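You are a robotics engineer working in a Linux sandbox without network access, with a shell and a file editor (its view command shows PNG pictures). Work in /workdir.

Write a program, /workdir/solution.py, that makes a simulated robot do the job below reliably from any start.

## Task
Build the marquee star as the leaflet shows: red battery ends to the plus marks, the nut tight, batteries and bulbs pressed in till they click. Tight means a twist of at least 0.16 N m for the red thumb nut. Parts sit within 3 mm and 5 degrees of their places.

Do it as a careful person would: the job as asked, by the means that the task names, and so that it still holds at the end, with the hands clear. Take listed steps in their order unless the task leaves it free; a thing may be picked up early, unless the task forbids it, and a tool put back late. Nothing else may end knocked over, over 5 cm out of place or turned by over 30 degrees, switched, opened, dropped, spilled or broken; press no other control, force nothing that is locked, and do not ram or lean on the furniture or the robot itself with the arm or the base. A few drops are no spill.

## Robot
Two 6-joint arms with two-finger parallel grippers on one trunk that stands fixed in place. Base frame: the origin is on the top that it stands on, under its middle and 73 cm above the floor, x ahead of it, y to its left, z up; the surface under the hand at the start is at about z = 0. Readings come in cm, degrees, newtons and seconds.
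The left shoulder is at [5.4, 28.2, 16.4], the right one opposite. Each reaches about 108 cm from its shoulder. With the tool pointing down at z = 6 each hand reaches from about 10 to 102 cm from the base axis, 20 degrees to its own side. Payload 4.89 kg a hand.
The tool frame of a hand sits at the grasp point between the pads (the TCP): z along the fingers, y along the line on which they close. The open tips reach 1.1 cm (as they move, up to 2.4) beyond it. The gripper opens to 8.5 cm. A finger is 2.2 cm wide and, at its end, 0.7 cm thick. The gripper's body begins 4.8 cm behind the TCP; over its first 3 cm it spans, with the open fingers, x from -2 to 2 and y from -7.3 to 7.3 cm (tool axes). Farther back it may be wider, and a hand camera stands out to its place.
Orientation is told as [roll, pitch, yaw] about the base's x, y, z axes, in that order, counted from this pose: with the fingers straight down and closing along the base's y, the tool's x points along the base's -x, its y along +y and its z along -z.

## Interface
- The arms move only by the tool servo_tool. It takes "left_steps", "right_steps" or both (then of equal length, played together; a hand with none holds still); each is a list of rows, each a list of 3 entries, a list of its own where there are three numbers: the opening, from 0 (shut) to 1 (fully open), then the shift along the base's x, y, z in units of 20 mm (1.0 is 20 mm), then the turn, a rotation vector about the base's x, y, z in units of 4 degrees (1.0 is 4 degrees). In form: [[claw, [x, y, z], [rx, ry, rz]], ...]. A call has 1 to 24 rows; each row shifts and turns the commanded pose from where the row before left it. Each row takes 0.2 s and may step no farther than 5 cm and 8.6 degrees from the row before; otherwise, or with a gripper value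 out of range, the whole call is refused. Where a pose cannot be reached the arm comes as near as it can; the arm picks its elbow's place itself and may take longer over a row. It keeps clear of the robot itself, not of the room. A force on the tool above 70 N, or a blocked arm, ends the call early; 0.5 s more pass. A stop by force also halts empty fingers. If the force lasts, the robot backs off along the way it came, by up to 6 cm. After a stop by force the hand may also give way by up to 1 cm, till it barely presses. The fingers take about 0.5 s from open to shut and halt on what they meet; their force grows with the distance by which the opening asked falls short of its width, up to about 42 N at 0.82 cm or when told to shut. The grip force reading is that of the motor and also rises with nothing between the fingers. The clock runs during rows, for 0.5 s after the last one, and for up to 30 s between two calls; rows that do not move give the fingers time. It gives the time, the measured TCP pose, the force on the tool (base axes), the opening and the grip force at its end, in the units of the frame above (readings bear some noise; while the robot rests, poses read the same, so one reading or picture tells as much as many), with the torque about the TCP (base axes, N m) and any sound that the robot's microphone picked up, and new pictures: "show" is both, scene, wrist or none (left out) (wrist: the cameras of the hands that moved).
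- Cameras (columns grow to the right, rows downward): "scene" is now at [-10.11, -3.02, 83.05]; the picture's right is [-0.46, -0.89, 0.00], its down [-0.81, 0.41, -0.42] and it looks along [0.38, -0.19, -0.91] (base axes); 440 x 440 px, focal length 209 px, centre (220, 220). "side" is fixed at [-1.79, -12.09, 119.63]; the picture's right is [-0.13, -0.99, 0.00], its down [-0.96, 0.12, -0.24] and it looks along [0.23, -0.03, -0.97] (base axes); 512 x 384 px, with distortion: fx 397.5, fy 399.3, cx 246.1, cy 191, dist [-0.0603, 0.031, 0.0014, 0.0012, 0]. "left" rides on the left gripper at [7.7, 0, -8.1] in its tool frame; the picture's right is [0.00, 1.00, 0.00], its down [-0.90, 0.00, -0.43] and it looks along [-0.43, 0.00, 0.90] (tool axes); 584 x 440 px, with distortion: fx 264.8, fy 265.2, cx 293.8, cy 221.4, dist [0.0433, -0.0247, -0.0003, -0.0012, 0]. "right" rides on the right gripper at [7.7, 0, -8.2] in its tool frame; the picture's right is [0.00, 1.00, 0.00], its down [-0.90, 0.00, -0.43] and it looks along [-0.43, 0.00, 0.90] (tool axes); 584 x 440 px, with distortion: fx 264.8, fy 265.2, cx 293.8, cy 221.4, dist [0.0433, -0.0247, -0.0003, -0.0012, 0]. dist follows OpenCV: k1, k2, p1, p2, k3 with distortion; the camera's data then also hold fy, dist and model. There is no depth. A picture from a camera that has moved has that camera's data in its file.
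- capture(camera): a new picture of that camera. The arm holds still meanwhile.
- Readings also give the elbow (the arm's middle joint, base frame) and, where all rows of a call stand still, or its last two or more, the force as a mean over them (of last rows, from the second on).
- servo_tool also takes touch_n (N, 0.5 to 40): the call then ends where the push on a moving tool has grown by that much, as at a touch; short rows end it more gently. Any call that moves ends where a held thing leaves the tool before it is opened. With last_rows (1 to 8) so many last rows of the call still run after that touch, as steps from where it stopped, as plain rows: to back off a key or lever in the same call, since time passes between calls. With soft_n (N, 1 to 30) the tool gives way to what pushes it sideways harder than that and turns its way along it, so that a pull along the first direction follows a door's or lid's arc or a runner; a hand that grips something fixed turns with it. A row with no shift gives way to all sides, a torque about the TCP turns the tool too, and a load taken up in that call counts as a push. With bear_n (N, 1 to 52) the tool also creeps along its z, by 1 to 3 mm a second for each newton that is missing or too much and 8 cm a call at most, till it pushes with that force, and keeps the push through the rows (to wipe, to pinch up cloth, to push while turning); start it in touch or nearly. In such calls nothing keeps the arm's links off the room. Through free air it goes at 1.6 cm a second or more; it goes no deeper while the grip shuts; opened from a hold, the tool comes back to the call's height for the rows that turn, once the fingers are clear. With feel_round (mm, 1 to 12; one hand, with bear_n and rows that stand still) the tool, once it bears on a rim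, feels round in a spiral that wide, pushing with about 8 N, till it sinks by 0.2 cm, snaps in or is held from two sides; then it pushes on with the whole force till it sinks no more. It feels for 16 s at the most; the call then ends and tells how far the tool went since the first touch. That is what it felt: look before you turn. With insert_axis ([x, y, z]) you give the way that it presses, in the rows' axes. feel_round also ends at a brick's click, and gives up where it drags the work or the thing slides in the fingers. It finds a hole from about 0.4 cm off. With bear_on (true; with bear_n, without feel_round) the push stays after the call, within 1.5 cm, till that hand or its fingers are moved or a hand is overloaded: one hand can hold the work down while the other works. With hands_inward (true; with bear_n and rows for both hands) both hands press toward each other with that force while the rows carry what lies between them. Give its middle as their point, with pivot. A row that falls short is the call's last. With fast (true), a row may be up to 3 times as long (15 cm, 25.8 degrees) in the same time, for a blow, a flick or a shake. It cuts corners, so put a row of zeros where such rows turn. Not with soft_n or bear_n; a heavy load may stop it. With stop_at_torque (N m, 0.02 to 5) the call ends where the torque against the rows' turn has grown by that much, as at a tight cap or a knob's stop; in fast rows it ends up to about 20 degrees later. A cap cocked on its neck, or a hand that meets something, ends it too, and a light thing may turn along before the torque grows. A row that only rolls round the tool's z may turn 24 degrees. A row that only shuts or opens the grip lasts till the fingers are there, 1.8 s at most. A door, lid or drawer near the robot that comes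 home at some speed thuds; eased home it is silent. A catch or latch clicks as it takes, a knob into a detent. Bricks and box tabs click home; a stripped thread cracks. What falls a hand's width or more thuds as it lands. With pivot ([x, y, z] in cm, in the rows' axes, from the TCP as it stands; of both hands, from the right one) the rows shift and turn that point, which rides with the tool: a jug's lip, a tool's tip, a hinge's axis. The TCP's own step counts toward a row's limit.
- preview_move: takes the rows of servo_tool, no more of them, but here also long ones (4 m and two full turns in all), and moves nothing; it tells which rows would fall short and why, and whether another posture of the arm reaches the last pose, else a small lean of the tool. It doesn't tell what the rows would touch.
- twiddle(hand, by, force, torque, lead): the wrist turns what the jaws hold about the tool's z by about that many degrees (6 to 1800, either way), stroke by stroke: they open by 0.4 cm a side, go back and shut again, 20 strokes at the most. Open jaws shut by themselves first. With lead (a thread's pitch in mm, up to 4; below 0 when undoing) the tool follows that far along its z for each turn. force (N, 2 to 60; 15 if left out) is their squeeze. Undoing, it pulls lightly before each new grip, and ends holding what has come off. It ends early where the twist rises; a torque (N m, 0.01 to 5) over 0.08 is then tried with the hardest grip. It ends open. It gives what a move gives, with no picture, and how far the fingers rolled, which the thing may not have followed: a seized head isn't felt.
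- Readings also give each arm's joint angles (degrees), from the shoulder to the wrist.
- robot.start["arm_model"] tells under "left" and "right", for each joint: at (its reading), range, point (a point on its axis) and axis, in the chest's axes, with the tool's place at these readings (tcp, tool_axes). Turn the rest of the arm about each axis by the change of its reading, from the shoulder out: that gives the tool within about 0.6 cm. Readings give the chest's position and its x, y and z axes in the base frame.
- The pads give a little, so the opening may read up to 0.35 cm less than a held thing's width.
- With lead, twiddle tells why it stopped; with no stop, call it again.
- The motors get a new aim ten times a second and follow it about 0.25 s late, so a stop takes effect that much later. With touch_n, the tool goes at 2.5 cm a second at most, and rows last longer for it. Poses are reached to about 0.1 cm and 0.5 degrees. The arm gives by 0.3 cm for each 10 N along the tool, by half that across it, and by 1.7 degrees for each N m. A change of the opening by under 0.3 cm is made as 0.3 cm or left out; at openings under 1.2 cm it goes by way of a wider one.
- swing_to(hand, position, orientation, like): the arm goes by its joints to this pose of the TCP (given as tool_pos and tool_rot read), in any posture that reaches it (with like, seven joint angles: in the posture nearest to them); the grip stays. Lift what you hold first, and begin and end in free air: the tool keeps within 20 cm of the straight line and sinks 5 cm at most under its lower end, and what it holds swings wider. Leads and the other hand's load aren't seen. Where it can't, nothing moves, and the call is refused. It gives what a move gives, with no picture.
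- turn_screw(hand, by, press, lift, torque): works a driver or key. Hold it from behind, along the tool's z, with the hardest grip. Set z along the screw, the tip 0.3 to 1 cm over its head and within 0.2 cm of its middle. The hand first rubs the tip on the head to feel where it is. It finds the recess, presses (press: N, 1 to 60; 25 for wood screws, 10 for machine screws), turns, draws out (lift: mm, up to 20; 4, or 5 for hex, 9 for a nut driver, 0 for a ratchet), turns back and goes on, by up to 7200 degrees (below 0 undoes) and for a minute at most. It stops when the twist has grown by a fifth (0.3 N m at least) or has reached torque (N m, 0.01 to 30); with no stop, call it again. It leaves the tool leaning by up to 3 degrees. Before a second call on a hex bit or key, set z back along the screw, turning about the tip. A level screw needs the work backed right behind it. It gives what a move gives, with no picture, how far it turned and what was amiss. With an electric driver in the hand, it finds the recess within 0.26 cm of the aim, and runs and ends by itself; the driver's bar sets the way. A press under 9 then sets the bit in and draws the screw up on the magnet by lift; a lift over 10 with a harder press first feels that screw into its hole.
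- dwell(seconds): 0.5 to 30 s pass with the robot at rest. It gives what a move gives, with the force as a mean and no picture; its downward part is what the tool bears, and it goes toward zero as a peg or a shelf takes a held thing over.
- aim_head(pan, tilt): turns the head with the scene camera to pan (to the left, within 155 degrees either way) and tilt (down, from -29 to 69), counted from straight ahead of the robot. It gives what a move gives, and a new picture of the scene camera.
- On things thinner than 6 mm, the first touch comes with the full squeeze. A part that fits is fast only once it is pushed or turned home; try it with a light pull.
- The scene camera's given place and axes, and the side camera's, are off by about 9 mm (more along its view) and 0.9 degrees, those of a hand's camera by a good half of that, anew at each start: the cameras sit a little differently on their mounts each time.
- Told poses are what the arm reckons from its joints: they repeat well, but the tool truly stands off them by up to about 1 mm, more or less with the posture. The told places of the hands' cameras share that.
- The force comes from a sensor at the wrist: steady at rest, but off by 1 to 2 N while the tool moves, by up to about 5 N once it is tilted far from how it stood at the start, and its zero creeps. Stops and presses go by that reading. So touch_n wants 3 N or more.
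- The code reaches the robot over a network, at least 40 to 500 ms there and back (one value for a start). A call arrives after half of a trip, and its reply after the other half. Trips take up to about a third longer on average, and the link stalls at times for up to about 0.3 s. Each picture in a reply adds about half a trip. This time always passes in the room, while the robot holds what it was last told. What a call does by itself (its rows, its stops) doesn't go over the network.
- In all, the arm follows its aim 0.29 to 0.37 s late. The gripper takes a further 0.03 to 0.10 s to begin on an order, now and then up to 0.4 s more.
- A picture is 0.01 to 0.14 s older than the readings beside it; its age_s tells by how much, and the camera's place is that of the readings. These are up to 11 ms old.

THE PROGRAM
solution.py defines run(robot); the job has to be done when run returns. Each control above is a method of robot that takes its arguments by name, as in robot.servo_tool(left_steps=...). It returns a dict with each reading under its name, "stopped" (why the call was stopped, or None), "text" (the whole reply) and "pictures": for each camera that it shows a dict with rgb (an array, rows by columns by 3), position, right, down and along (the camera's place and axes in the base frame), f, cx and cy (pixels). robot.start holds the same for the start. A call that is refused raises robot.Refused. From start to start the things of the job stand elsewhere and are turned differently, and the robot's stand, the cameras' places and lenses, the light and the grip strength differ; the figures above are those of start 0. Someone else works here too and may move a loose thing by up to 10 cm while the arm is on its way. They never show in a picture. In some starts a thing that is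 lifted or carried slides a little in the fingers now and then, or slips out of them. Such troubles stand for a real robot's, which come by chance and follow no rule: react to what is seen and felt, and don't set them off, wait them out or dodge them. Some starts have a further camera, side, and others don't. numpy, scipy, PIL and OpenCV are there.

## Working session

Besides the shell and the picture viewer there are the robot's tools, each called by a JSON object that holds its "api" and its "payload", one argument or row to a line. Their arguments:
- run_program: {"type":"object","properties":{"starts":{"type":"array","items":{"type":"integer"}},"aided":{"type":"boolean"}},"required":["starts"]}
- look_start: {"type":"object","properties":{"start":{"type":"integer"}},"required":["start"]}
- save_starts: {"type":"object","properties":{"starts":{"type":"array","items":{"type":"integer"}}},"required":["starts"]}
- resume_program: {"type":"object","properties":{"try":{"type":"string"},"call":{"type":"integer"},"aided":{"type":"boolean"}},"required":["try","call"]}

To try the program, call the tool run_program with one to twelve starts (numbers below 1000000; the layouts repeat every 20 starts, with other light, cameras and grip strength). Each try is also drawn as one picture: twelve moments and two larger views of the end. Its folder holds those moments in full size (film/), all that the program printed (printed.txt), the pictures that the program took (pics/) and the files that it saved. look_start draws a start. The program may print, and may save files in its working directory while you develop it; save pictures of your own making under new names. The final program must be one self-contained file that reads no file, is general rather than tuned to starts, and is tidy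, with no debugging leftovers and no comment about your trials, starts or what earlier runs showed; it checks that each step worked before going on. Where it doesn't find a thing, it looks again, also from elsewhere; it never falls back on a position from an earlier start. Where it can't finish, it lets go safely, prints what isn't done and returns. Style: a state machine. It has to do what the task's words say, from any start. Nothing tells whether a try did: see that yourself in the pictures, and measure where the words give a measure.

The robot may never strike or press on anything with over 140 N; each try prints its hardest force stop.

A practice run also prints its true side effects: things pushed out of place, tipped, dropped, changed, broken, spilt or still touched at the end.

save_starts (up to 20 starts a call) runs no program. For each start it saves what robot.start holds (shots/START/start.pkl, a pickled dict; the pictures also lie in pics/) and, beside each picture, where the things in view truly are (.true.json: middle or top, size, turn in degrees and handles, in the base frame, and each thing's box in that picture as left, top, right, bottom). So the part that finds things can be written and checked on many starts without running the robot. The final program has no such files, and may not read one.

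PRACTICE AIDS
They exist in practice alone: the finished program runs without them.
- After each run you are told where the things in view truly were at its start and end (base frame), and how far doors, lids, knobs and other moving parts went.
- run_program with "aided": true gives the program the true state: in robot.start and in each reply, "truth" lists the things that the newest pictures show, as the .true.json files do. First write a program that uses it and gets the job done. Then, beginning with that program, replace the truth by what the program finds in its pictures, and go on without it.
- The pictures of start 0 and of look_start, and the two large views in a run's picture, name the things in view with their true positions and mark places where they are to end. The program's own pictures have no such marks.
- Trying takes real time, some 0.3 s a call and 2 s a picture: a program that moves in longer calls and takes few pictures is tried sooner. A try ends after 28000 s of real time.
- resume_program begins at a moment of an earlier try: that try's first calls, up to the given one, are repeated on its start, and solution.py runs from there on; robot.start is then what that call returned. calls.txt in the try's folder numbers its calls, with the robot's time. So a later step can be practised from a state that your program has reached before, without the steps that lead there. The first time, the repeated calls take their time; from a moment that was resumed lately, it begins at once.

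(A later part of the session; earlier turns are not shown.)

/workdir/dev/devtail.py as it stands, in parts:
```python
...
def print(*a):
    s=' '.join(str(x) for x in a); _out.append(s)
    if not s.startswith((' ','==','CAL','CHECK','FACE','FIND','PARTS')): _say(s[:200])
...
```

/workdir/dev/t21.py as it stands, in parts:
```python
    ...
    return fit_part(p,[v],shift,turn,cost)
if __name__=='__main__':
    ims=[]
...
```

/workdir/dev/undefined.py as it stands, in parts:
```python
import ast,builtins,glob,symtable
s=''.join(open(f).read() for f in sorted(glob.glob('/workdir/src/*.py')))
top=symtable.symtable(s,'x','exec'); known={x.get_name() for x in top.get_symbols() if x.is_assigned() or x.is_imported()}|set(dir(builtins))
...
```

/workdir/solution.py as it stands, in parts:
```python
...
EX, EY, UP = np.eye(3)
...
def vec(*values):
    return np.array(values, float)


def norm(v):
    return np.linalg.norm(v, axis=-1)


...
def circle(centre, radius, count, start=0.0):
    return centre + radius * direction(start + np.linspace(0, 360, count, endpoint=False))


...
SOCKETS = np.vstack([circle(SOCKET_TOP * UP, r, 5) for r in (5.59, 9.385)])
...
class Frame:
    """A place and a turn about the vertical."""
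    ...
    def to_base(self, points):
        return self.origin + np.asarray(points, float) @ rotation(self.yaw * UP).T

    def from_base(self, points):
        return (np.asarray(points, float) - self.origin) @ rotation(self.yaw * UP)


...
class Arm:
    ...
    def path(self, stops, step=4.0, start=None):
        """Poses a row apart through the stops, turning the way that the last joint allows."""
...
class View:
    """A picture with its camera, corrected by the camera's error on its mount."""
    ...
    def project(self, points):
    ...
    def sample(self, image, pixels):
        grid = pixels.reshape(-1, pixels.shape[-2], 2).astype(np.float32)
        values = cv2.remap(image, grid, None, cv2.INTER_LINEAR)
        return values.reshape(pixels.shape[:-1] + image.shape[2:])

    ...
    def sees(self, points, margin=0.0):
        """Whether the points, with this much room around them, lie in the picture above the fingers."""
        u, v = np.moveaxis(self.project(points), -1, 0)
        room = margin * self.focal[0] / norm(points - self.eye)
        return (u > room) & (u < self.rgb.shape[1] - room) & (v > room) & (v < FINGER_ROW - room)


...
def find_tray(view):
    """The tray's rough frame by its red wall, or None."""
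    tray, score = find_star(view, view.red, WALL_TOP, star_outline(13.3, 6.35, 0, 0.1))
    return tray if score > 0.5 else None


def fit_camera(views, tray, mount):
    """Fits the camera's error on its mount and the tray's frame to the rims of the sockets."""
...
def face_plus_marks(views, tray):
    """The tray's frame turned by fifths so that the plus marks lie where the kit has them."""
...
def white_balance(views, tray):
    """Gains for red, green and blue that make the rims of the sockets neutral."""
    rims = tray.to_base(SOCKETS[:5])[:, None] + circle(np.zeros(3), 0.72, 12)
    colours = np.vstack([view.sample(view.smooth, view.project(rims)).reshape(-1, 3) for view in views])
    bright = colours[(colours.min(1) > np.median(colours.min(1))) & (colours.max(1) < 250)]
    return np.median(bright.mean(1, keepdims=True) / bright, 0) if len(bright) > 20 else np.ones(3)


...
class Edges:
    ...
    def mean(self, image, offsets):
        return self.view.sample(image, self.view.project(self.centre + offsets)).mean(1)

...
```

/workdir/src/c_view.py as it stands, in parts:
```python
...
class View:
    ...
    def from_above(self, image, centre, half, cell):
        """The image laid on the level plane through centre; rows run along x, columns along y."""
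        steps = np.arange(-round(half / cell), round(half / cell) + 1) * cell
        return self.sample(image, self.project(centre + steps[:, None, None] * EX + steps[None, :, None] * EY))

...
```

{"api": "run_program", "payload": {
  "starts": [200,205,208,212,213,215,218,219,221,230,236,243],
  "aided": false
}}

```text
start 200: the program ran to its end; ended at 1293 s after 516 calls; force stops 0; side effects: none; picture: runs/032_start200/film.png
truly, at the start (base frame, cm): battery keeper middle [20.2, 10.5, 1.9], turned -90.0 degrees; star face middle [24.4, -63.1, 1.8], turned 93.0 degrees; glitter rosette middle [47.9, 1.5, 1.4], turned -110.0 degrees; teal battery middle [38.0, -10.6, 1.6], turned 167.0 degrees; teal battery middle [22.5, 20.5, 0.7], turned -47.0 degrees; red thumb nut middle [45.6, 14.0, 1.6], turned -40.0 degrees; red bulb middle [11.2, -3.7, 0.9], turned -80.0 degrees; red bulb middle [22.1, 0.9, 1.8], turned 172.0 degrees; red bulb middle [23.2, -3.2, 1.8], turned 99.0 degrees; red bulb middle [40.1, 6.1, 1.8], turned 25.0 degrees; red bulb middle [10.4, -0.3, 0.9], turned 39.0 degrees; gold bulb middle [37.5, -4.9, 1.8], turned -113.0 degrees; gold bulb middle [25.4, 16.7, 0.9], turned 161.0 degrees; gold bulb middle [35.5, 22.7, 0.9], turned -175.0 degrees; gold bulb middle [18.5, 6.2, 1.8], turned 144.0 degrees; gold bulb middle [34.8, 11.5, 1.8], turned 174.0 degrees
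truly, at the end (base frame, cm): battery keeper middle [28.1, -26.9, 3.0], turned -89.0 degrees; star face middle [27.2, -27.6, 4.2], turned 127.0 degrees; glitter rosette middle [28.1, -26.9, 5.5], turned -137.0 degrees; teal battery middle [26.1, -27.0, 2.1], turned -89.0 degrees; teal battery middle [30.3, -26.9, 2.1], turned -90.0 degrees; red thumb nut middle [28.2, -26.9, 6.6], turned -77.0 degrees; red bulb middle [23.6, -23.7, 4.0], turned -89.0 degrees; red bulb middle [29.8, -21.6, 4.0], turned 77.0 degrees; red bulb middle [23.7, -30.3, 4.0], turned 81.0 degrees; red bulb middle [30.0, -32.2, 4.0], turned 78.0 degrees; red bulb middle [33.8, -26.8, 4.0], turned -147.0 degrees; gold bulb middle [20.7, -32.6, 4.0], turned 15.0 degrees; gold bulb middle [20.5, -21.5, 4.0], turned 74.0 degrees; gold bulb middle [37.6, -26.7, 4.0], turned 59.0 degrees; gold bulb middle [31.2, -35.8, 4.0], turned 77.0 degrees; gold bulb middle [30.9, -17.9, 4.0], turned 150.0 degrees
thumb nut: the fingers did not close on the nut as expected
The star is built.

start 205: the program ran to its end; ended at 656 s after 311 calls; force stops 0; side effects: none; picture: runs/032_start205/film.png
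truly, at the start (base frame, cm): battery keeper middle [25.2, 25.5, 1.9], turned -90.0 degrees; star face middle [29.4, -48.5, 1.8], turned 106.0 degrees; glitter rosette middle [40.3, 11.4, 1.4], turned -177.0 degrees; teal battery middle [18.5, 17.9, 1.3], turned 164.0 degrees; teal battery middle [15.0, 0.2, 0.7], turned 57.0 degrees; red thumb nut middle [28.2, 11.1, 1.6], turned 54.0 degrees; red bulb middle [27.1, 29.9, 1.8], turned 99.0 degrees; red bulb middle [43.4, 35.2, 0.9], turned -174.0 degrees; red bulb middle [36.5, 23.6, 1.8], turned 169.0 degrees; red bulb middle [47.5, 8.5, 1.8], turned 55.0 degrees; red bulb middle [46.6, 28.8, 1.8], turned 135.0 degrees; gold bulb middle [31.0, 33.3, 0.9], turned -82.0 degrees; gold bulb middle [49.8, 31.1, 1.2], turned 125.0 degrees; gold bulb middle [41.8, 27.5, 1.8], turned -84.0 degrees; gold bulb middle [52.7, 16.5, 1.8], turned -98.0 degrees; gold bulb middle [21.6, 10.6, 1.8], turned -119.0 degrees
truly, at the end (base frame, cm): battery keeper middle [33.3, -11.9, 3.0], turned -90.0 degrees; star face middle [32.2, -12.6, 4.2], turned 126.0 degrees; glitter rosette middle [40.3, 11.4, 1.4], turned -177.0 degrees; teal battery middle [35.4, -11.9, 2.1], turned -91.0 degrees; teal battery middle [31.2, -11.9, 2.1], turned -90.0 degrees; red thumb nut middle [28.2, 11.1, 1.6], turned 54.0 degrees; red bulb middle [27.1, 29.9, 1.8], turned 99.0 degrees; red bulb middle [43.4, 35.2, 0.9], turned -174.0 degrees; red bulb middle [36.5, 23.6, 1.8], turned 169.0 degrees; red bulb middle [47.5, 8.5, 1.8], turned 55.0 degrees; red bulb middle [46.6, 28.8, 1.8], turned 135.0 degrees; gold bulb middle [31.0, 33.3, 0.9], turned -82.0 degrees; gold bulb middle [49.8, 31.1, 1.2], turned 125.0 degrees; gold bulb middle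 [41.8, 27.5, 1.8], turned -84.0 degrees; gold bulb middle [52.7, 16.5, 1.8], turned -98.0 degrees; gold bulb middle [21.6, 10.6, 1.8], turned -119.0 degrees
rosette: no rosette was found
Not done: rosette, thumb nut, red bulb 1, red bulb 2, red bulb 3, red bulb 4, red bulb 5, gold bulb 1, gold bulb 2, gold bulb 3, gold bulb 4, gold bulb 5

start 208: the program ran to its end; ended at 1423 s after 668 calls; force stops 0; side effects: none; picture: runs/032_start208/film.png
truly, at the start (base frame, cm): battery keeper middle [20.2, 5.5, 1.9], turned -90.0 degrees; star face middle [24.9, -64.4, 1.8], turned 95.0 degrees; glitter rosette middle [45.9, 8.2, 1.4], turned 87.0 degrees; teal battery middle [28.4, 3.2, 1.6], turned 154.0 degrees; teal battery middle [14.9, 2.9, 1.6], turned -92.0 degrees; red thumb nut middle [38.2, 1.5, 1.6], turned 20.0 degrees; red bulb middle [37.6, -7.0, 1.8], turned 37.0 degrees; red bulb middle [22.5, 14.2, 0.9], turned 85.0 degrees; red bulb middle [47.5, -6.8, 1.8], turned 63.0 degrees; red bulb middle [14.1, -1.4, 1.3], turned 120.0 degrees; red bulb middle [41.2, -10.1, 1.8], turned -62.0 degrees; gold bulb middle [36.7, 10.8, 1.3], turned 136.0 degrees; gold bulb middle [44.4, -2.7, 1.8], turned 26.0 degrees; gold bulb middle [44.1, 2.8, 1.8], turned -28.0 degrees; gold bulb middle [29.7, 13.9, 0.9], turned 58.0 degrees; gold bulb middle [13.1, -15.3, 0.9], turned -159.0 degrees
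truly, at the end (base frame, cm): battery keeper middle [28.3, -32.2, 3.0], turned -88.0 degrees; star face middle [27.4, -33.0, 4.2], turned 127.0 degrees; glitter rosette middle [28.3, -32.1, 5.5], turned 97.0 degrees; teal battery middle [30.4, -32.2, 2.1], turned -89.0 degrees; teal battery middle [26.2, -32.3, 2.1], turned -88.0 degrees; red thumb nut middle [28.3, -32.2, 6.6], turned -24.0 degrees; red bulb middle [30.2, -37.5, 4.0], turned 118.0 degrees; red bulb middle [23.7, -29.0, 4.0], turned 59.0 degrees; red bulb middle [33.9, -32.1, 4.0], turned 59.0 degrees; red bulb middle [30.0, -26.9, 4.0], turned 105.0 degrees; red bulb middle [23.9, -35.6, 4.0], turned 76.0 degrees; gold bulb middle [31.1, -23.2, 4.0], turned 29.0 degrees; gold bulb middle [37.7, -32.0, 4.0], turned 15.0 degrees; gold bulb middle [20.9, -37.9, 4.0], turned 75.0 degrees; gold bulb middle [31.4, -41.1, 4.0], turned 104.0 degrees; gold bulb middle [20.6, -26.9, 4.0], turned 59.0 degrees
keeper: the camera cannot get over the place
The star is built.

start 212: the program ran to its end; ended at 1341 s after 554 calls; force stops 0; side effects: none; picture: runs/032_start212/film.png
truly, at the start (base frame, cm): battery keeper middle [25.2, 15.5, 1.9], turned -90.0 degrees; star face middle [32.1, -54.5, 1.8], turned 8.0 degrees; glitter rosette middle [43.4, 11.5, 1.4], turned -54.0 degrees; teal battery middle [41.7, 2.4, 1.6], turned -100.0 degrees; teal battery middle [28.0, 10.3, 1.6], turned 25.0 degrees; red thumb nut middle [30.6, 26.3, 0.7], turned 31.0 degrees; red bulb middle [18.6, 14.0, 0.9], turned -153.0 degrees; red bulb middle [47.4, -0.6, 1.8], turned 110.0 degrees; red bulb middle [42.3, -3.5, 1.8], turned 157.0 degrees; red bulb middle [47.9, 22.6, 0.9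], turned -66.0 degrees; red bulb middle [14.6, 5.2, 0.9], turned -101.0 degrees; gold bulb middle [53.3, 2.8, 1.8], turned 126.0 degrees; gold bulb middle [51.7, 16.8, 1.8], turned 100.0 degrees; gold bulb middle [32.9, 18.4, 1.8], turned -142.0 degrees; gold bulb middle [22.4, 23.2, 0.9], turned -47.0 degrees; gold bulb middle [48.3, 4.6, 1.8], turned -90.0 degrees
truly, at the end (base frame, cm): battery keeper middle [33.1, -22.0, 3.0], turned -90.0 degrees; star face middle [33.5, -20.8, 4.2], turned -18.0 degrees; glitter rosette middle [33.2, -22.0, 5.5], turned -92.0 degrees; teal battery middle [31.0, -22.0, 2.1], turned -88.0 degrees; teal battery middle [35.2, -21.9, 2.1], turned -90.0 degrees; red thumb nut middle [33.1, -22.0, 6.6], turned -55.0 degrees; red bulb middle [34.8, -16.6, 4.0], turned 45.0 degrees; red bulb middle [34.9, -27.3, 4.0], turned 106.0 degrees; red bulb middle [28.6, -25.3, 4.0], turned 32.0 degrees; red bulb middle [38.7, -21.9, 4.0], turned 47.0 degrees; red bulb middle [28.6, -18.7, 4.0], turned -61.0 degrees; gold bulb middle [42.5, -21.9, 4.0], turned 58.0 degrees; gold bulb middle [25.6, -27.6, 4.0], turned 45.0 degrees; gold bulb middle [35.9, -13.0, 4.0], turned 135.0 degrees; gold bulb middle [36.1, -30.9, 4.0], turned 105.0 degrees; gold bulb middle [25.5, -16.5, 4.0], turned 61.0 degrees
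The star is built.

start 213: the program ran to its end; ended at 1401 s after 560 calls; force stops 0; side effects: none; picture: runs/032_start213/film.png
truly, at the start (base frame, cm): battery keeper middle [25.2, 15.5, 1.9], turned -90.0 degrees; star face middle [31.9, -55.0, 1.8], turned -54.0 degrees; glitter rosette middle [34.2, 11.0, 1.4], turned 91.0 degrees; teal battery middle [18.7, -3.2, 1.3], turned -1.0 degrees; teal battery middle [47.8, -4.5, 1.6], turned -170.0 degrees; red thumb nut middle [48.1, 1.0, 1.6], turned -163.0 degrees; red bulb middle [22.8, 9.7, 1.8], turned 147.0 degrees; red bulb middle [45.6, 21.3, 0.9], turned 99.0 degrees; red bulb middle [33.9, -1.0, 1.8], turned 169.0 degrees; red bulb middle [52.7, 15.3, 1.8], turned 93.0 degrees; red bulb middle [26.7, -2.5, 1.8], turned 110.0 degrees; gold bulb middle [18.7, 5.3, 0.9], turned 170.0 degrees; gold bulb middle [40.7, 12.4, 1.8], turned -137.0 degrees; gold bulb middle [43.5, 8.1, 1.8], turned -146.0 degrees; gold bulb middle [29.5, 20.8, 1.3], turned 133.0 degrees; gold bulb middle [23.4, 20.5, 1.3], turned 92.0 degrees
truly, at the end (base frame, cm): battery keeper middle [33.2, -21.9, 3.0], turned -89.0 degrees; star face middle [34.5, -21.9, 4.2], turned -91.0 degrees; glitter rosette middle [33.2, -21.9, 5.5], turned 166.0 degrees; teal battery middle [35.3, -22.0, 2.1], turned -91.0 degrees; teal battery middle [31.1, -21.9, 2.1], turned -90.0 degrees; red thumb nut middle [33.2, -21.9, 6.6], turned 139.0 degrees; red bulb middle [38.8, -22.0, 4.0], turned 46.0 degrees; red bulb middle [35.0, -16.6, 4.0], turned -48.0 degrees; red bulb middle [28.8, -18.6, 4.0], turned 59.0 degrees; red bulb middle [34.9, -27.3, 4.0], turned 104.0 degrees; red bulb middle [28.7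, -25.1, 4.0], turned 43.0 degrees; gold bulb middle [25.5, -27.3, 4.0], turned 132.0 degrees; gold bulb middle [25.7, -16.3, 4.0], turned 46.0 degrees; gold bulb middle [36.0, -30.9, 4.0], turned 75.0 degrees; gold bulb middle [36.3, -13.0, 4.0], turned 73.0 degrees; gold bulb middle [42.6, -22.1, 4.0], turned 29.0 degrees
first battery: the left arm was stopped as it rose: the held thing left the tool
The star is built.

start 215: the program ran to its end; ended at 1442 s after 543 calls; force stops 0; side effects: none; picture: runs/032_start215/film.png
truly, at the start (base frame, cm): battery keeper middle [25.2, 15.5, 1.9], turned -90.0 degrees; star face middle [27.9, -50.8, 1.8], turned -89.0 degrees; glitter rosette middle [45.5, -2.6, 1.4], turned -178.0 degrees; teal battery middle [26.8, 8.0, 1.6], turned -103.0 degrees; teal battery middle [41.5, 25.3, 0.7], turned 67.0 degrees; red thumb nut middle [52.4, 12.4, 1.6], turned 158.0 degrees; red bulb middle [42.4, 14.7, 1.8], turned -19.0 degrees; red bulb middle [28.5, 20.7, 1.3], turned 103.0 degrees; red bulb middle [53.1, 3.3, 1.8], turned 143.0 degrees; red bulb middle [33.7, 6.5, 1.8], turned -57.0 degrees; red bulb middle [46.7, 7.2, 1.8], turned -40.0 degrees; gold bulb middle [19.2, 2.5, 1.3], turned -128.0 degrees; gold bulb middle [53.6, 22.0, 0.9], turned 54.0 degrees; gold bulb middle [19.4, 19.3, 1.7], turned -146.0 degrees; gold bulb middle [19.6, 23.4, 0.9], turned 140.0 degrees; gold bulb middle [34.8, 18.8, 1.8], turned 49.0 degrees
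truly, at the end (base frame, cm): battery keeper middle [33.3, -22.0, 3.0], turned -89.0 degrees; star face middle [34.5, -22.0, 4.2], turned -89.0 degrees; glitter rosette middle [33.3, -22.0, 5.5], turned 161.0 degrees; teal battery middle [31.2, -22.1, 2.1], turned -89.0 degrees; teal battery middle [35.4, -22.0, 2.1], turned -89.0 degrees; red thumb nut middle [33.3, -22.0, 6.6], turned 104.0 degrees; red bulb middle [38.9, -21.9, 4.0], turned 89.0 degrees; red bulb middle [34.9, -16.7, 4.0], turned 74.0 degrees; red bulb middle [35.1, -27.3, 4.0], turned 90.0 degrees; red bulb middle [28.7, -18.8, 4.0], turned 89.0 degrees; red bulb middle [28.8, -25.4, 4.0], turned 59.0 degrees; gold bulb middle [25.6, -16.6, 4.0], turned 104.0 degrees; gold bulb middle [25.8, -27.7, 4.0], turned -167.0 degrees; gold bulb middle [36.0, -13.0, 4.0], turned 76.0 degrees; gold bulb middle [36.4, -30.9, 4.0], turned 75.0 degrees; gold bulb middle [42.7, -21.8, 4.0], turned 60.0 degrees
The star is built.

start 218: the program ran to its end; ended at 1500 s after 581 calls; force stops 0; side effects: none; picture: runs/032_start218/film.png
truly, at the start (base frame, cm): battery keeper middle [25.2, 10.5, 1.9], turned -90.0 degrees; star face middle [27.2, -58.1, 1.8], turned 15.0 degrees; glitter rosette middle [44.1, -9.4, 1.4], turned -99.0 degrees; teal battery middle [19.9, 14.7, 1.6], turned -98.0 degrees; teal battery middle [42.5, 4.3, 1.6], turned 20.0 degrees; red thumb nut middle [18.9, -4.3, 1.0], turned -71.0 degrees; red bulb middle [36.2, 4.7, 1.8], turned -80.0 degrees; red bulb middle [29.9, 20.5, 0.9], turned 51.0 degrees; red bulb middle [51.1, -1.8, 1.8], turned 170.0 degrees; red bulb middle [33.7, -0.6, 1.8], turned -41.0 degrees; red bulb middle [27.5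, -8.0, 1.8], turned -124.0 degrees; gold bulb middle [52.4, 3.7, 1.8], turned 48.0 degrees; gold bulb middle [31.0, 16.1, 1.2], turned 59.0 degrees; gold bulb middle [29.3, -3.1, 1.8], turned -136.0 degrees; gold bulb middle [39.0, 19.6, 0.9], turned 9.0 degrees; gold bulb middle [48.0, -0.1, 1.8], turned -19.0 degrees
truly, at the end (base frame, cm): battery keeper middle [33.2, -27.0, 3.0], turned -91.0 degrees; star face middle [33.6, -25.8, 4.2], turned -18.0 degrees; glitter rosette middle [33.2, -27.0, 5.5], turned -120.0 degrees; teal battery middle [35.3, -27.0, 2.1], turned -90.0 degrees; teal battery middle [31.1, -27.0, 2.1], turned -91.0 degrees; red thumb nut middle [33.2, -27.0, 6.6], turned -178.0 degrees; red bulb middle [34.9, -21.7, 4.0], turned 76.0 degrees; red bulb middle [34.9, -32.3, 4.0], turned 104.0 degrees; red bulb middle [28.7, -23.7, 4.0], turned 73.0 degrees; red bulb middle [38.8, -27.0, 4.0], turned 89.0 degrees; red bulb middle [28.7, -30.3, 4.0], turned 31.0 degrees; gold bulb middle [36.1, -35.9, 4.0], turned 102.0 degrees; gold bulb middle [36.1, -18.0, 4.0], turned -179.0 degrees; gold bulb middle [42.6, -27.0, 4.0], turned 44.0 degrees; gold bulb middle [25.6, -21.5, 4.0], turned 105.0 degrees; gold bulb middle [25.6, -32.5, 4.0], turned 4.0 degrees
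The star is built.

start 219: the program ran to its end; ended at 1279 s after 517 calls; force stops 0; side effects: none; picture: runs/032_start219/film.png
truly, at the start (base frame, cm): battery keeper middle [25.2, 5.5, 1.9], turned -90.0 degrees; star face middle [24.0, -63.7, 1.8], turned 103.0 degrees; glitter rosette middle [45.9, 15.4, 0.5], turned -76.0 degrees; teal battery middle [27.2, -11.5, 1.6], turned 134.0 degrees; teal battery middle [46.5, -14.8, 1.6], turned -149.0 degrees; red thumb nut middle [42.2, 0.0, 1.6], turned -112.0 degrees; red bulb middle [37.8, 14.0, 0.9], turned 24.0 degrees; red bulb middle [42.5, 9.3, 1.8], turned 61.0 degrees; red bulb middle [52.9, -7.2, 1.8], turned 99.0 degrees; red bulb middle [23.2, -4.3, 1.8], turned 167.0 degrees; red bulb middle [52.0, 5.2, 1.8], turned 90.0 degrees; gold bulb middle [50.9, -3.2, 1.8], turned 154.0 degrees; gold bulb middle [38.8, -16.7, 1.8], turned -102.0 degrees; gold bulb middle [36.5, -6.3, 1.8], turned -176.0 degrees; gold bulb middle [25.7, 10.7, 1.3], turned 129.0 degrees; gold bulb middle [28.8, 17.0, 0.9], turned 103.0 degrees
truly, at the end (base frame, cm): battery keeper middle [33.3, -31.9, 3.0], turned -91.0 degrees; star face middle [32.3, -32.6, 4.2], turned 125.0 degrees; glitter rosette middle [33.3, -31.8, 5.5], turned -117.0 degrees; teal battery middle [35.4, -31.9, 2.1], turned -91.0 degrees; teal battery middle [31.2, -31.9, 2.1], turned -90.0 degrees; red thumb nut middle [33.3, -31.9, 6.6], turned -158.0 degrees; red bulb middle [28.8, -28.6, 4.0], turned 61.0 degrees; red bulb middle [35.0, -37.2, 4.0], turned 105.0 degrees; red bulb middle [38.9, -32.0, 4.0], turned 89.0 degrees; red bulb middle [35.1, -26.6, 4.0], turned 75.0 degrees; red bulb middle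 [28.7, -35.1, 4.0], turned 61.0 degrees; gold bulb middle [25.6, -37.3, 4.0], turned 34.0 degrees; gold bulb middle [25.8, -26.3, 4.0], turned 105.0 degrees; gold bulb middle [42.7, -32.0, 4.0], turned 32.0 degrees; gold bulb middle [36.3, -23.0, 4.0], turned 75.0 degrees; gold bulb middle [36.1, -40.9, 4.0], turned 108.0 degrees
The star is built.

start 221: the program ran to its end; ended at 1291 s after 533 calls; force stops 0; side effects: none; picture: runs/032_start221/film.png
truly, at the start (base frame, cm): battery keeper middle [25.2, 15.5, 1.9], turned -90.0 degrees; star face middle [30.8, -59.7, 1.8], turned -117.0 degrees; glitter rosette middle [44.3, -3.0, 1.4], turned 54.0 degrees; teal battery middle [22.1, 28.9, 0.7], turned -139.0 degrees; teal battery middle [48.5, 28.6, 0.7], turned -9.0 degrees; red thumb nut middle [53.4, 13.9, 1.6], turned -112.0 degrees; red bulb middle [17.0, 7.2, 0.9], turned -158.0 degrees; red bulb middle [31.5, 28.2, 0.9], turned 155.0 degrees; red bulb middle [50.9, 2.9, 1.8], turned 138.0 degrees; red bulb middle [49.4, 17.6, 1.8], turned 55.0 degrees; red bulb middle [19.2, -2.7, 1.6], turned -150.0 degrees; gold bulb middle [29.6, -2.6, 1.8], turned 157.0 degrees; gold bulb middle [39.9, 23.0, 0.9], turned 118.0 degrees; gold bulb middle [31.7, 22.7, 0.9], turned 103.0 degrees; gold bulb middle [24.9, 2.9, 1.8], turned 75.0 degrees; gold bulb middle [23.4, 20.4, 1.6], turned 69.0 degrees
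truly, at the end (base frame, cm): battery keeper middle [33.1, -21.9, 3.0], turned -90.0 degrees; star face middle [34.3, -21.9, 4.2], turned -90.0 degrees; glitter rosette middle [33.1, -21.9, 5.5], turned 45.0 degrees; teal battery middle [35.2, -21.9, 2.1], turned -91.0 degrees; teal battery middle [31.0, -21.9, 2.1], turned -91.0 degrees; red thumb nut middle [33.1, -21.9, 6.6], turned -175.0 degrees; red bulb middle [28.6, -25.2, 4.0], turned -146.0 degrees; red bulb middle [28.6, -18.6, 4.0], turned 91.0 degrees; red bulb middle [34.9, -16.6, 4.0], turned 76.0 degrees; red bulb middle [34.9, -27.2, 4.0], turned 106.0 degrees; red bulb middle [38.7, -21.9, 4.0], turned -1.0 degrees; gold bulb middle [42.5, -21.9, 4.0], turned 46.0 degrees; gold bulb middle [36.0, -30.8, 4.0], turned 105.0 degrees; gold bulb middle [25.5, -16.4, 4.0], turned 89.0 degrees; gold bulb middle [25.5, -27.4, 4.0], turned -74.0 degrees; gold bulb middle [36.0, -12.9, 4.0], turned 74.0 degrees
The star is built.

start 230: the program ran to its end; ended at 1262 s after 525 calls; force stops 0; side effects: none; picture: runs/032_start230/film.png
truly, at the start (base frame, cm): battery keeper middle [25.2, 15.5, 1.9], turned -90.0 degrees; star face middle [25.2, -56.9, 1.8], turned -176.0 degrees; glitter rosette middle [36.4, 24.9, 0.5], turned -112.0 degrees; teal battery middle [21.7, -5.0, 1.6], turned 6.0 degrees; teal battery middle [29.0, -5.7, 1.6], turned 154.0 degrees; red thumb nut middle [30.0, 22.4, 0.7], turned -160.0 degrees; red bulb middle [36.0, 15.1, 1.8], turned -150.0 degrees; red bulb middle [44.5, 23.0, 0.9], turned 68.0 degrees; red bulb middle [54.0, 7.0, 1.8], turned 81.0 degrees; red bulb middle [24.5, 26.0, 0.9], turned 77.0 degrees; red bulb middle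 [37.3, 4.3, 1.8], turned 162.0 degrees; gold bulb middle [28.1, 7.9, 1.8], turned 152.0 degrees; gold bulb middle [46.1, -3.4, 1.8], turned 16.0 degrees; gold bulb middle [38.2, 8.6, 1.8], turned -103.0 degrees; gold bulb middle [32.5, 13.6, 1.8], turned -37.0 degrees; gold bulb middle [52.6, 13.5, 1.8], turned -58.0 degrees
truly, at the end (base frame, cm): battery keeper middle [33.3, -21.9, 3.0], turned -90.0 degrees; star face middle [33.7, -23.0, 4.2], turned -162.0 degrees; glitter rosette middle [33.3, -21.8, 5.5], turned -172.0 degrees; teal battery middle [35.4, -21.9, 2.1], turned -90.0 degrees; teal battery middle [31.2, -21.9, 2.1], turned -90.0 degrees; red thumb nut middle [33.3, -21.9, 6.6], turned 165.0 degrees; red bulb middle [35.0, -16.6, 4.0], turned 105.0 degrees; red bulb middle [28.7, -25.2, 4.0], turned 30.0 degrees; red bulb middle [38.9, -21.9, 4.0], turned 74.0 degrees; red bulb middle [35.0, -27.2, 4.0], turned 89.0 degrees; red bulb middle [28.8, -18.6, 4.0], turned 35.0 degrees; gold bulb middle [25.7, -16.3, 4.0], turned 106.0 degrees; gold bulb middle [25.6, -27.4, 4.0], turned 58.0 degrees; gold bulb middle [42.7, -21.9, 4.0], turned 60.0 degrees; gold bulb middle [36.2, -13.0, 4.0], turned 43.0 degrees; gold bulb middle [36.1, -30.8, 4.0], turned 138.0 degrees
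The star is built.

start 236: the program ran to its end; ended at 1154 s after 511 calls; force stops 0; side effects: none; picture: runs/032_start236/film.png
truly, at the start (base frame, cm): battery keeper middle [25.2, 5.5, 1.9], turned -90.0 degrees; star face middle [30.0, -65.3, 1.8], turned -114.0 degrees; glitter rosette middle [43.4, 1.5, 1.4], turned 14.0 degrees; teal battery middle [21.2, -8.2, 1.6], turned -12.0 degrees; teal battery middle [20.7, 1.5, 1.6], turned -166.0 degrees; red thumb nut middle [29.2, 19.8, 0.7], turned -135.0 degrees; red bulb middle [39.3, -10.5, 1.8], turned 152.0 degrees; red bulb middle [17.9, 13.1, 0.9], turned 111.0 degrees; red bulb middle [42.9, 7.8, 1.8], turned 129.0 degrees; red bulb middle [32.6, 14.5, 0.9], turned 157.0 degrees; red bulb middle [44.9, 14.5, 0.9], turned 171.0 degrees; gold bulb middle [36.2, -17.1, 1.8], turned -137.0 degrees; gold bulb middle [49.2, -2.5, 1.8], turned 95.0 degrees; gold bulb middle [21.4, -3.8, 1.8], turned 49.0 degrees; gold bulb middle [53.6, 6.9, 1.8], turned 58.0 degrees; gold bulb middle [27.4, 1.9, 1.8], turned -45.0 degrees
truly, at the end (base frame, cm): battery keeper middle [33.2, -31.8, 3.0], turned -90.0 degrees; star face middle [34.4, -31.8, 4.2], turned -90.0 degrees; glitter rosette middle [33.1, -31.8, 5.5], turned -16.0 degrees; teal battery middle [31.1, -31.8, 2.1], turned -90.0 degrees; teal battery middle [35.3, -31.8, 2.1], turned -90.0 degrees; red thumb nut middle [33.2, -31.8, 6.6], turned 163.0 degrees; red bulb middle [28.7, -35.1, 4.0], turned 49.0 degrees; red bulb middle [28.7, -28.5, 4.0], turned 64.0 degrees; red bulb middle [34.9, -37.2, 4.0], turned 105.0 degrees; red bulb middle [38.8, -31.8, 4.0], turned 91.0 degrees; red bulb middle [34.9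, -26.5, 4.0], turned 75.0 degrees; gold bulb middle [25.6, -26.3, 4.0], turned 136.0 degrees; gold bulb middle [42.6, -31.8, 4.0], turned 0.0 degrees; gold bulb middle [25.6, -37.4, 4.0], turned 105.0 degrees; gold bulb middle [36.1, -22.9, 4.0], turned 133.0 degrees; gold bulb middle [36.1, -40.8, 4.0], turned 74.0 degrees
The star is built.

start 243: the program ran to its end; ended at 1215 s after 514 calls; force stops 0; side effects: none; picture: runs/032_start243/film.png
truly, at the start (base frame, cm): battery keeper middle [25.2, 5.5, 1.9], turned -90.0 degrees; star face middle [25.3, -63.4, 1.8], turned -112.0 degrees; glitter rosette middle [49.1, -3.5, 1.4], turned 131.0 degrees; teal battery middle [32.8, 17.0, 0.7], turned -159.0 degrees; teal battery middle [26.0, -6.4, 1.6], turned 76.0 degrees; red thumb nut middle [52.6, 5.9, 1.6], turned 165.0 degrees; red bulb middle [15.7, -10.9, 0.9], turned -135.0 degrees; red bulb middle [27.5, 0.6, 1.8], turned 128.0 degrees; red bulb middle [18.8, -1.5, 1.5], turned 153.0 degrees; red bulb middle [35.7, 12.2, 0.9], turned 57.0 degrees; red bulb middle [49.1, 15.8, 0.9], turned -84.0 degrees; gold bulb middle [25.7, 14.1, 0.9], turned 60.0 degrees; gold bulb middle [35.0, -9.4, 1.8], turned 149.0 degrees; gold bulb middle [48.7, -15.7, 1.8], turned -81.0 degrees; gold bulb middle [42.8, -13.1, 1.8], turned 105.0 degrees; gold bulb middle [43.6, 10.7, 1.3], turned 43.0 degrees
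truly, at the end (base frame, cm): battery keeper middle [33.3, -32.0, 3.0], turned -91.0 degrees; star face middle [34.5, -32.0, 4.2], turned -92.0 degrees; glitter rosette middle [33.2, -32.0, 5.5], turned 97.0 degrees; teal battery middle [35.4, -32.1, 2.1], turned -92.0 degrees; teal battery middle [31.2, -31.9, 2.1], turned -92.0 degrees; red thumb nut middle [33.3, -32.0, 6.6], turned 100.0 degrees; red bulb middle [28.6, -35.2, 4.0], turned -151.0 degrees; red bulb middle [35.1, -26.7, 4.0], turned 74.0 degrees; red bulb middle [34.8, -37.4, 4.0], turned 73.0 degrees; red bulb middle [38.9, -32.2, 4.0], turned 148.0 degrees; red bulb middle [28.8, -28.6, 4.0], turned 60.0 degrees; gold bulb middle [35.9, -41.0, 4.0], turned 104.0 degrees; gold bulb middle [42.7, -32.3, 4.0], turned 60.0 degrees; gold bulb middle [25.8, -26.3, 4.0], turned 135.0 degrees; gold bulb middle [25.5, -37.3, 4.0], turned 134.0 degrees; gold bulb middle [36.4, -23.1, 4.0], turned 105.0 degrees
The star is built.
```

```bash
cd /workdir; ls dev; cat > /tmp/ros.py <<'E'
import sys,glob,json,os; sys.path.insert(0,'/workdir')
from solution import *
np.set_printoptions(suppress=True,precision=2,linewidth=170)
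def load(f,mount=np.zeros(6),gains=np.ones(3)):
    j=json.load(open(f[:-4]+'.json')); j['rgb']=cv2.imread(f)[...,::-1]; return View(j,mount,gains,None,0)
def pics(run,side='left'): return sorted(glob.glob(f'/workdir/runs/{run}/pics/*_{side}.png'),key=lambda f:int(os.path.basename(f).split('_')[0]))
if __name__=='__main__':
    P=vec(40.3,11.4,1.8); ims=[]
    for f in pics('032_start205'):
        v=load(f)
        if v.sees(P,2.5) and len(ims)<12:
            u=v.project(P).astype(int); s=int(3.6*265/norm(v.eye-P))
            c=lambda im: cv2.resize(cv2.getRectSubPix(im.astype(np.float32),(2*s,2*s),(float(u[0]),float(u[1]))),(200,200),interpolation=cv2.INTER_NEAREST)
            a=c(v.rgb[...,::-1].copy()); g=np.dstack([c(v.glitter*255)]*3); b=np.dstack([c(v.beige*255)]*3)
            im=np.vstack([a,b,g]).astype(np.uint8); cv2.putText(im,os.path.basename(f)[:3]+f' {norm(v.eye-P):.0f}',(3,14),0,0.5,(0,255,255),1); ims.append(im)
    cv2.imwrite('/tmp/m.png',np.hstack(ims[:8]))
E
python /tmp/ros.py
```

```text
a.py
ba.py
common.py
data.py
devtail.py
e.py
edit.py
ex_collect.py
ex_park.py
exbase.py
grid.py
lib.py
logtail.py
m1.py
m2.py
m3.py
m4.py
m5.py
mont.py
moved.py
probe.py
q_left.npy
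q_right.npy
recal.py
rect.py
resume.py
roll.py
show.sh
t1.py
t10.py
t11.py
t12.py
t13.py
t14.py
t2.py
t20.py
t21.py
t22.py
t23.py
t24.py
t25.py
t26.py
t27.py
t28.py
t29.py
t3.py
t4.py
t5.py
t6.py
t7.py
t8.py
t9.py
truths.py
undefined.py
```

View /tmp/m.png

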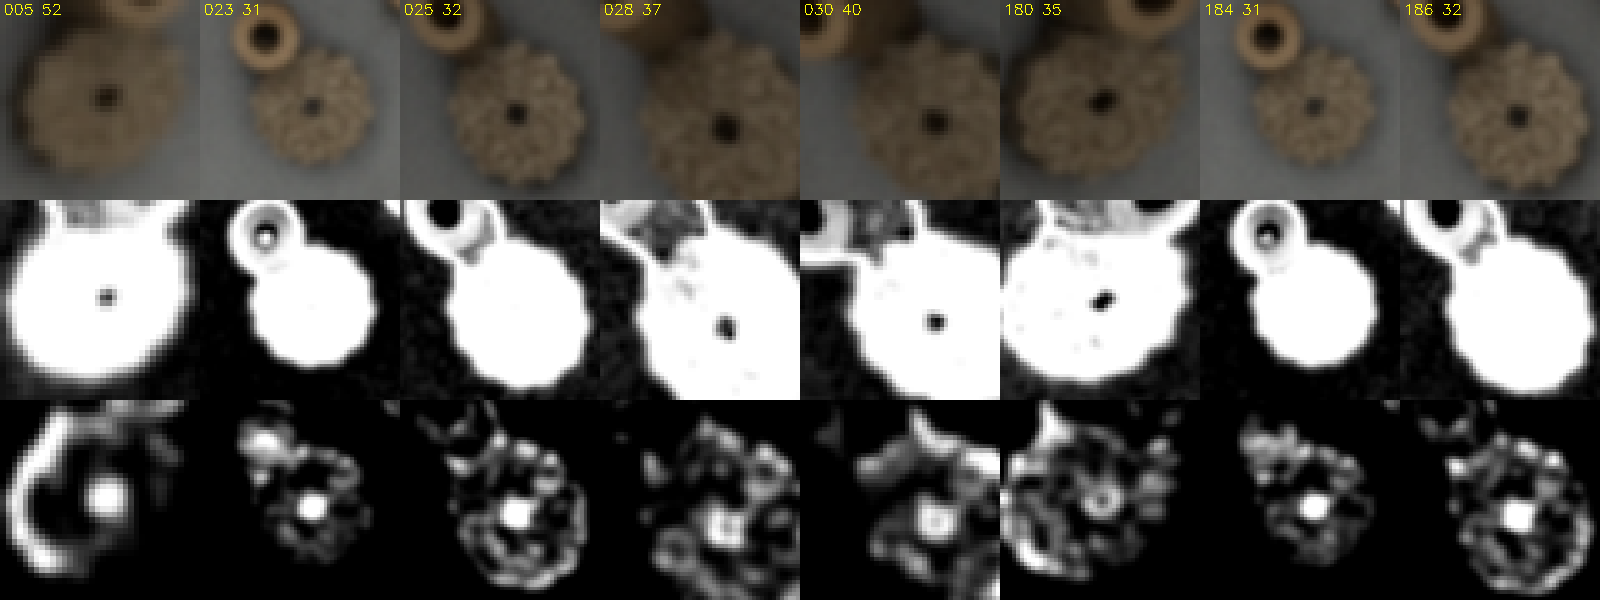

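```bash
cd /workdir && nproc; ls runs | tr '\n' ' '; echo; ls shots | tr '\n' ' '; echo; cat dev/truths.py | head -30; cat dev/recal.py | head -30; ls shots/5 shots/5/pics; python -c "
import json;print(json.load(open('shots/5/pics/000_scene.true.json'))[:2] if isinstance(json.load(open('shots/5/pics/000_scene.true.json')),list) else list(json.load(open('shots/5/pics/000_scene.true.json')).keys()))"
```

```text
2
002_start1 003_start0 004_start0 005_start0 006_start8 007_start8 008_start8 009_start0 009_start1 009_start11 009_start13 009_start15 009_start18 009_start2 009_start3 009_start5 009_start6 009_start7 009_start8 010_start1 011_start1 011_start13 011_start2 011_start6 012_start13 012_start2 012_start6 013_start13 014_start0 014_start1 014_start2 014_start4 014_start5 014_start9 015_start5 016_start5 017_start21 017_start22 017_start23 017_start24 017_start26 017_start27 017_start28 017_start30 017_start31 017_start32 017_start33 017_start34 018_start41 018_start44 018_start46 018_start50 018_start51 018_start52 018_start53 018_start54 018_start55 018_start56 018_start57 018_start58 019_start53 020_start33 021_start44 022_start58 022_start59 022_start60 022_start62 022_start63 022_start65 022_start67 022_start68 022_start69 022_start73 022_start75 022_start79 023_start101 023_start102 023_start103 023_start104 023_start106 023_start107 023_start109 023_start110 023_start111 023_start114 023_start116 023_start117 024_start101 024_start110 025_start110 026_start110 027_start110 028_start110 029_start110 030_start110 031_start101 032_start200 032_start205 032_start208 032_start212 032_start213 032_start215 032_start218 032_start219 032_start221 032_start230 032_start236 032_start243 
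0 1 10 11 12 13 14 15 16 17 18 19 2 3 4 5 6 7 8 9 
import json,glob
for s in range(20):
    seen={}
    for f in glob.glob(f'shots/{s}/pics/*.true.json'):
        for t in json.load(open(f))['things']:
            seen[(t['name'],tuple(t['centre']))]=t
    print(s,len(seen))
    print('   ','; '.join(f"{k[0].split()[0][0]}{k[0].split()[-1][:3]} {k[1][0]:.0f},{k[1][1]:.0f},{k[1][2]} y{t['yaw']:.0f} t{t['tilt']}" for k,t in sorted(seen.items())))
from t5 import *
for run in RUNS:
    V,cal=shots(run,G); new={}
    for side,tags in(('left',('calL','survey')),('right',('calR','find','faceS'))):
        S=[v for v in V if v.side==side and v.tag in tags]
        tray=Frame(cal['tray'][0],0.)
        S=[v for v in S if v.sees(tray.to_base(SOCKETS),1).sum()>=3]
        m,tray,err=fit_camera(S,tray,cal[side][0]); new[side]=(m,cal[side][1]); new['tray'+side]=(tray.origin,tray.yaw)
        print(run[4:].ljust(8),side,len(S),m,tray.origin,round(tray.yaw,2),round(err,2),end=' ')
    print(); new['tray']=new['trayleft']
    pickle.dump(new,open(f'/workdir/runs/{run}/cal.pkl','wb'))
shots/5:
pics
start.pkl

shots/5/pics:
000_left.json
000_left.png
000_left.true.json
000_right.json
000_right.png
000_right.true.json
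000_scene.json
000_scene.png
000_scene.true.json
000_side.json
000_side.png
000_side.true.json
['time_s', 'things']
```

```bash
cd /workdir && cat > dev/cams.py <<'E'
"""Per-run survey views (calibrated) and the layout's true places; cached."""
import sys,glob,json,os,pickle; sys.path.insert(0,'/workdir')
from solution import *
np.set_printoptions(suppress=True,precision=2,linewidth=170)
KIND={'battery keeper':'keeper','teal battery':'battery','red thumb nut':'nut','glitter rosette':'rosette','red bulb':'red bulb','gold bulb':'gold bulb'}
def load(f,mount=np.zeros(6),gains=np.ones(3)):
    j=json.load(open(f[:-4]+'.json')); j['rgb']=cv2.imread(f)[...,::-1]; v=View(j,mount,gains,None,0); v.name=os.path.basename(f)[:3]; return v
def pics(run,side='left'): return sorted(glob.glob(f'/workdir/runs/{run}/pics/*_{side}.png'),key=lambda f:int(os.path.basename(f).split('_')[0]))
def truth(start):
    seen={}
    for f in glob.glob(f'/workdir/shots/{start%20}/pics/*.true.json'):
        for t in json.load(open(f))['things']:
            if t['name'] in KIND: seen[(KIND[t['name']],tuple(t['centre']))]=t
    return [(k,np.array(c)) for k,c in seen]
RUNS=[os.path.basename(r) for p in ('017','018','022','023','032','04?') for r in sorted(glob.glob(f'/workdir/runs/{p}_*'))]
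def cal(run):
    c=f'/workdir/runs/{run}/cal2.pkl'
    if not os.path.exists(c):
        V=[load(f) for f in pics(run)[1:7]]
        tray=find_tray(V[0]); V=[v for v in V if v.sees(tray.to_base(SOCKETS),1).sum()>=4]
        m,tray,err=fit_camera(V,tray,np.zeros(6)); m,tray,err=fit_camera(V,tray,m); g=white_balance(V,tray); tray=face_plus_marks(V,tray)
        pickle.dump((m,g,tray.origin,tray.yaw,err),open(c,'wb'))
    m,g,o,y,err=pickle.load(open(c,'rb')); return m,g,Frame(o,y),err
def survey_views(run):
    m,g,tray,_=cal(run); V=[load(f,m,g) for f in pics(run)[6:15]]
    V=[v for v in V if 28<v.eye[2]<34 and tray.from_base(v.eye)[1]>12][:7]
    return V,tray
def softness(run):
    im=cv2.imread(pics(run)[0]).astype(np.float32).mean(2)[255:,:]
    g=np.hypot(cv2.Sobel(im,-1,1,0,ksize=1),cv2.Sobel(im,-1,0,1,ksize=1))/2
    rng=cv2.dilate(im,np.ones((9,9)))-cv2.erode(im,np.ones((9,9)))
    k=(rng>np.percentile(rng,93))&(g>=cv2.dilate(g,np.ones((3,3)))*0.9)&(g>0.15*rng)
    return float(np.median(rng[k]/g[k]))
if __name__=='__main__':
    for run in RUNS:
        try:
            m,g,tray,err=cal(run); V,_=survey_views(run); P=[c for k,c in truth(int(run.split('start')[1])) if k=='rosette'][0]+0.4*UP
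            gl=[v.sample(v.glitter,v.project(circle(P,1.2,12))[None]).mean() for v in V if v.sees(P,2.5)]
            print(run[4:],f'soft {softness(run):.2f} err {err:.2f} level {np.median(V[0].rgb):.0f} n {len(V)} glit {np.mean(gl):.2f}',end=' | ' if RUNS.index(run)%2==0 else '\n')
        except Exception as e: print(run,'ERR',repr(e)[:60])
E
cd dev && time python cams.py
```

```text
start21 soft 2.27 err 0.12 level 93 n 7 glit 0.70 | start22 soft 2.32 err 0.07 level 94 n 7 glit 0.65
start23 soft 2.32 err 0.10 level 86 n 7 glit 0.63 | start24 soft 2.02 err 0.11 level 97 n 7 glit 0.77
start26 soft 1.84 err 0.07 level 80 n 7 glit 0.89 | start27 soft 2.35 err 0.09 level 84 n 7 glit 0.54
start28 soft 2.49 err 0.08 level 87 n 7 glit 0.57 | start30 soft 2.00 err 0.12 level 90 n 7 glit 0.79
start31 soft 2.31 err 0.08 level 87 n 7 glit 0.74 | start32 soft 2.13 err 0.11 level 90 n 7 glit 0.78
start33 soft 2.51 err 0.11 level 79 n 7 glit 0.49 | start34 soft 3.01 err 0.15 level 98 n 7 glit 0.29
start41 soft 2.04 err 0.11 level 93 n 7 glit 0.87 | start44 soft 2.42 err 0.09 level 102 n 7 glit 0.58
start46 soft 1.89 err 0.10 level 77 n 7 glit 0.92 | start50 soft 2.19 err 0.10 level 80 n 7 glit 0.62
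start51 soft 1.96 err 0.13 level 93 n 7 glit 0.91 | start52 soft 1.88 err 0.06 level 90 n 7 glit 0.81
start53 soft 2.81 err 0.10 level 87 n 7 glit 0.33 | start54 soft 1.91 err 0.07 level 79 n 7 glit 0.93
start55 soft 2.82 err 0.13 level 80 n 7 glit 0.40 | start56 soft 2.15 err 0.09 level 78 n 7 glit 0.76
start57 soft 2.51 err 0.09 level 71 n 7 glit 0.50 | 018_start58 ERR IndexError('list index out of range')
start58 soft 2.41 err 0.13 level 74 n 7 glit 0.59 | start59 soft 2.45 err 0.14 level 93 n 7 glit 0.63
start60 soft 2.37 err 0.10 level 81 n 7 glit 0.62 | start62 soft 2.25 err 0.10 level 96 n 7 glit 0.68
start63 soft 2.40 err 0.10 level 89 n 7 glit 0.59 | start65 soft 2.52 err 0.09 level 82 n 7 glit 0.43
start67 soft 2.31 err 0.07 level 87 n 7 glit 0.69 | start68 soft 2.20 err 0.09 level 85 n 6 glit 0.83
start69 soft 2.28 err 0.09 level 85 n 7 glit 0.67 | start73 soft 1.88 err 0.09 level 98 n 7 glit 0.91
start75 soft 1.85 err 0.10 level 91 n 7 glit 0.91 | start79 soft 2.28 err 0.09 level 85 n 7 glit 0.65
start101 soft 2.30 err 0.13 level 102 n 7 glit 0.63 | start102 soft 1.98 err 0.10 level 83 n 7 glit 0.88
start103 soft 2.47 err 0.10 level 86 n 7 glit 0.52 | start104 soft 2.11 err 0.11 level 87 n 7 glit 0.79
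start106 soft 2.48 err 0.07 level 78 n 7 glit 0.66 | start107 soft 2.40 err 0.11 level 73 n 7 glit 0.58
start109 soft 1.82 err 0.09 level 75 n 7 glit 0.92 | start110 soft 2.38 err 0.10 level 86 n 7 glit 0.59
start111 soft 2.00 err 0.09 level 81 n 7 glit 0.83 | start114 soft 2.51 err 0.08 level 88 n 7 glit 0.54
start116 soft 2.57 err 0.10 level 82 n 7 glit 0.50 | start117 soft 2.09 err 0.13 level 88 n 7 glit 0.76
start200 soft 2.33 err 0.09 level 96 n 7 glit 0.57 | start205 soft 3.19 err 0.11 level 81 n 7 glit 0.19
start208 soft 2.80 err 0.07 level 71 n 6 glit 0.31 | start212 soft 2.08 err 0.15 level 85 n 7 glit 0.81
start213 soft 2.02 err 0.09 level 100 n 7 glit 0.83 | start215 soft 2.11 err 0.09 level 81 n 7 glit 0.71
start218 soft 2.39 err 0.12 level 101 n 7 glit 0.71 | start219 soft 2.36 err 0.10 level 91 n 7 glit 0.67
start221 soft 2.01 err 0.08 level 85 n 7 glit 0.86 | start230 soft 2.33 err 0.09 level 95 n 7 glit 0.56
start236 soft 2.12 err 0.11 level 86 n 7 glit 0.68 | start243 soft 2.25 err 0.10 level 87 n 7 glit 0.65
real	2m47.942s
user	2m41.052s
sys	0m3.383s
```

```bash
cd /workdir/dev && cat > c2.py <<'E'
from cams import *
rows=[]
for run in ['032_start205','017_start34','032_start208','023_start106','032_start230','023_start107','032_start219','023_start111','022_start79','018_start51']:
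    V,tray=survey_views(run); P=[c for k,c in truth(int(run.split('start')[1])) if k=='rosette'][0]+0.4*UP
    V=sorted([v for v in V if v.sees(P,2.5)],key=lambda v:norm(v.eye-P))[:3]; col=[]
    for v in V+V[-1:]*(3-len(V)):
        im=v.from_above(v.rgb,P,4,0.05); col.append(np.clip(im[...,::-1]*1.7,0,255))
    v=V[0]; t=v.tones
    i=v.sample(t,v.project(circle(P,1.3,16))[None])[0]; o=v.sample(t,v.project(circle(P-0.8*UP,3.0,16))[None])[0]; h=v.sample(t,v.project(P[None])[None])[0,0]
    print(run,P,'in',np.median(i,0),'out',np.median(o,0),'hole',h)
    rows.append(np.vstack(col))
cv2.imwrite('/tmp/m.png',np.hstack(rows).astype(np.uint8))
E
python c2.py
```

```text
032_start205 [40.3 11.4  1.8] in [4.72 4.62 4.43] out [4.65 4.68 4.68] hole [4.09 4.02 3.93]
017_start34 [44.7 -4.1  1.8] in [4.69 4.58 4.38] out [4.67 4.68 4.67] hole [4.05 3.92 3.72]
032_start208 [45.9  8.2  1.8] in [4.79 4.7  4.55] out [4.37 4.36 4.35] hole [3.05 2.88 2.59]
023_start106 [45.4 19.6  0.9] in [4.87 4.78 4.61] out [4.78 4.66 4.46] hole [3.84 3.75 3.55]
032_start230 [36.4 24.9  0.9] in [4.85 4.76 4.59] out [4.82 4.71 4.51] hole [4.12 4.02 3.83]
023_start107 [45.9 28.6  0.9] in [4.5  4.4  4.21] out [4.48 4.35 4.13] hole [3.46 3.29 3.03]
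032_start219 [45.9 15.4  0.9] in [4.86 4.76 4.59] out [4.78 4.65 4.45] hole [3.78 3.66 3.47]
023_start111 [41.5 28.5  0.9] in [4.85 4.75 4.59] out [4.59 4.47 4.27] hole [3.5  3.42 3.2 ]
022_start79 [45.9 15.4  0.9] in [4.8  4.69 4.53] out [4.73 4.6  4.4 ] hole [3.65 3.56 3.4 ]
018_start51 [41.5 28.5  0.9] in [4.94 4.85 4.7 ] out [4.69 4.57 4.37] hole [3.76 3.62 3.46]
```

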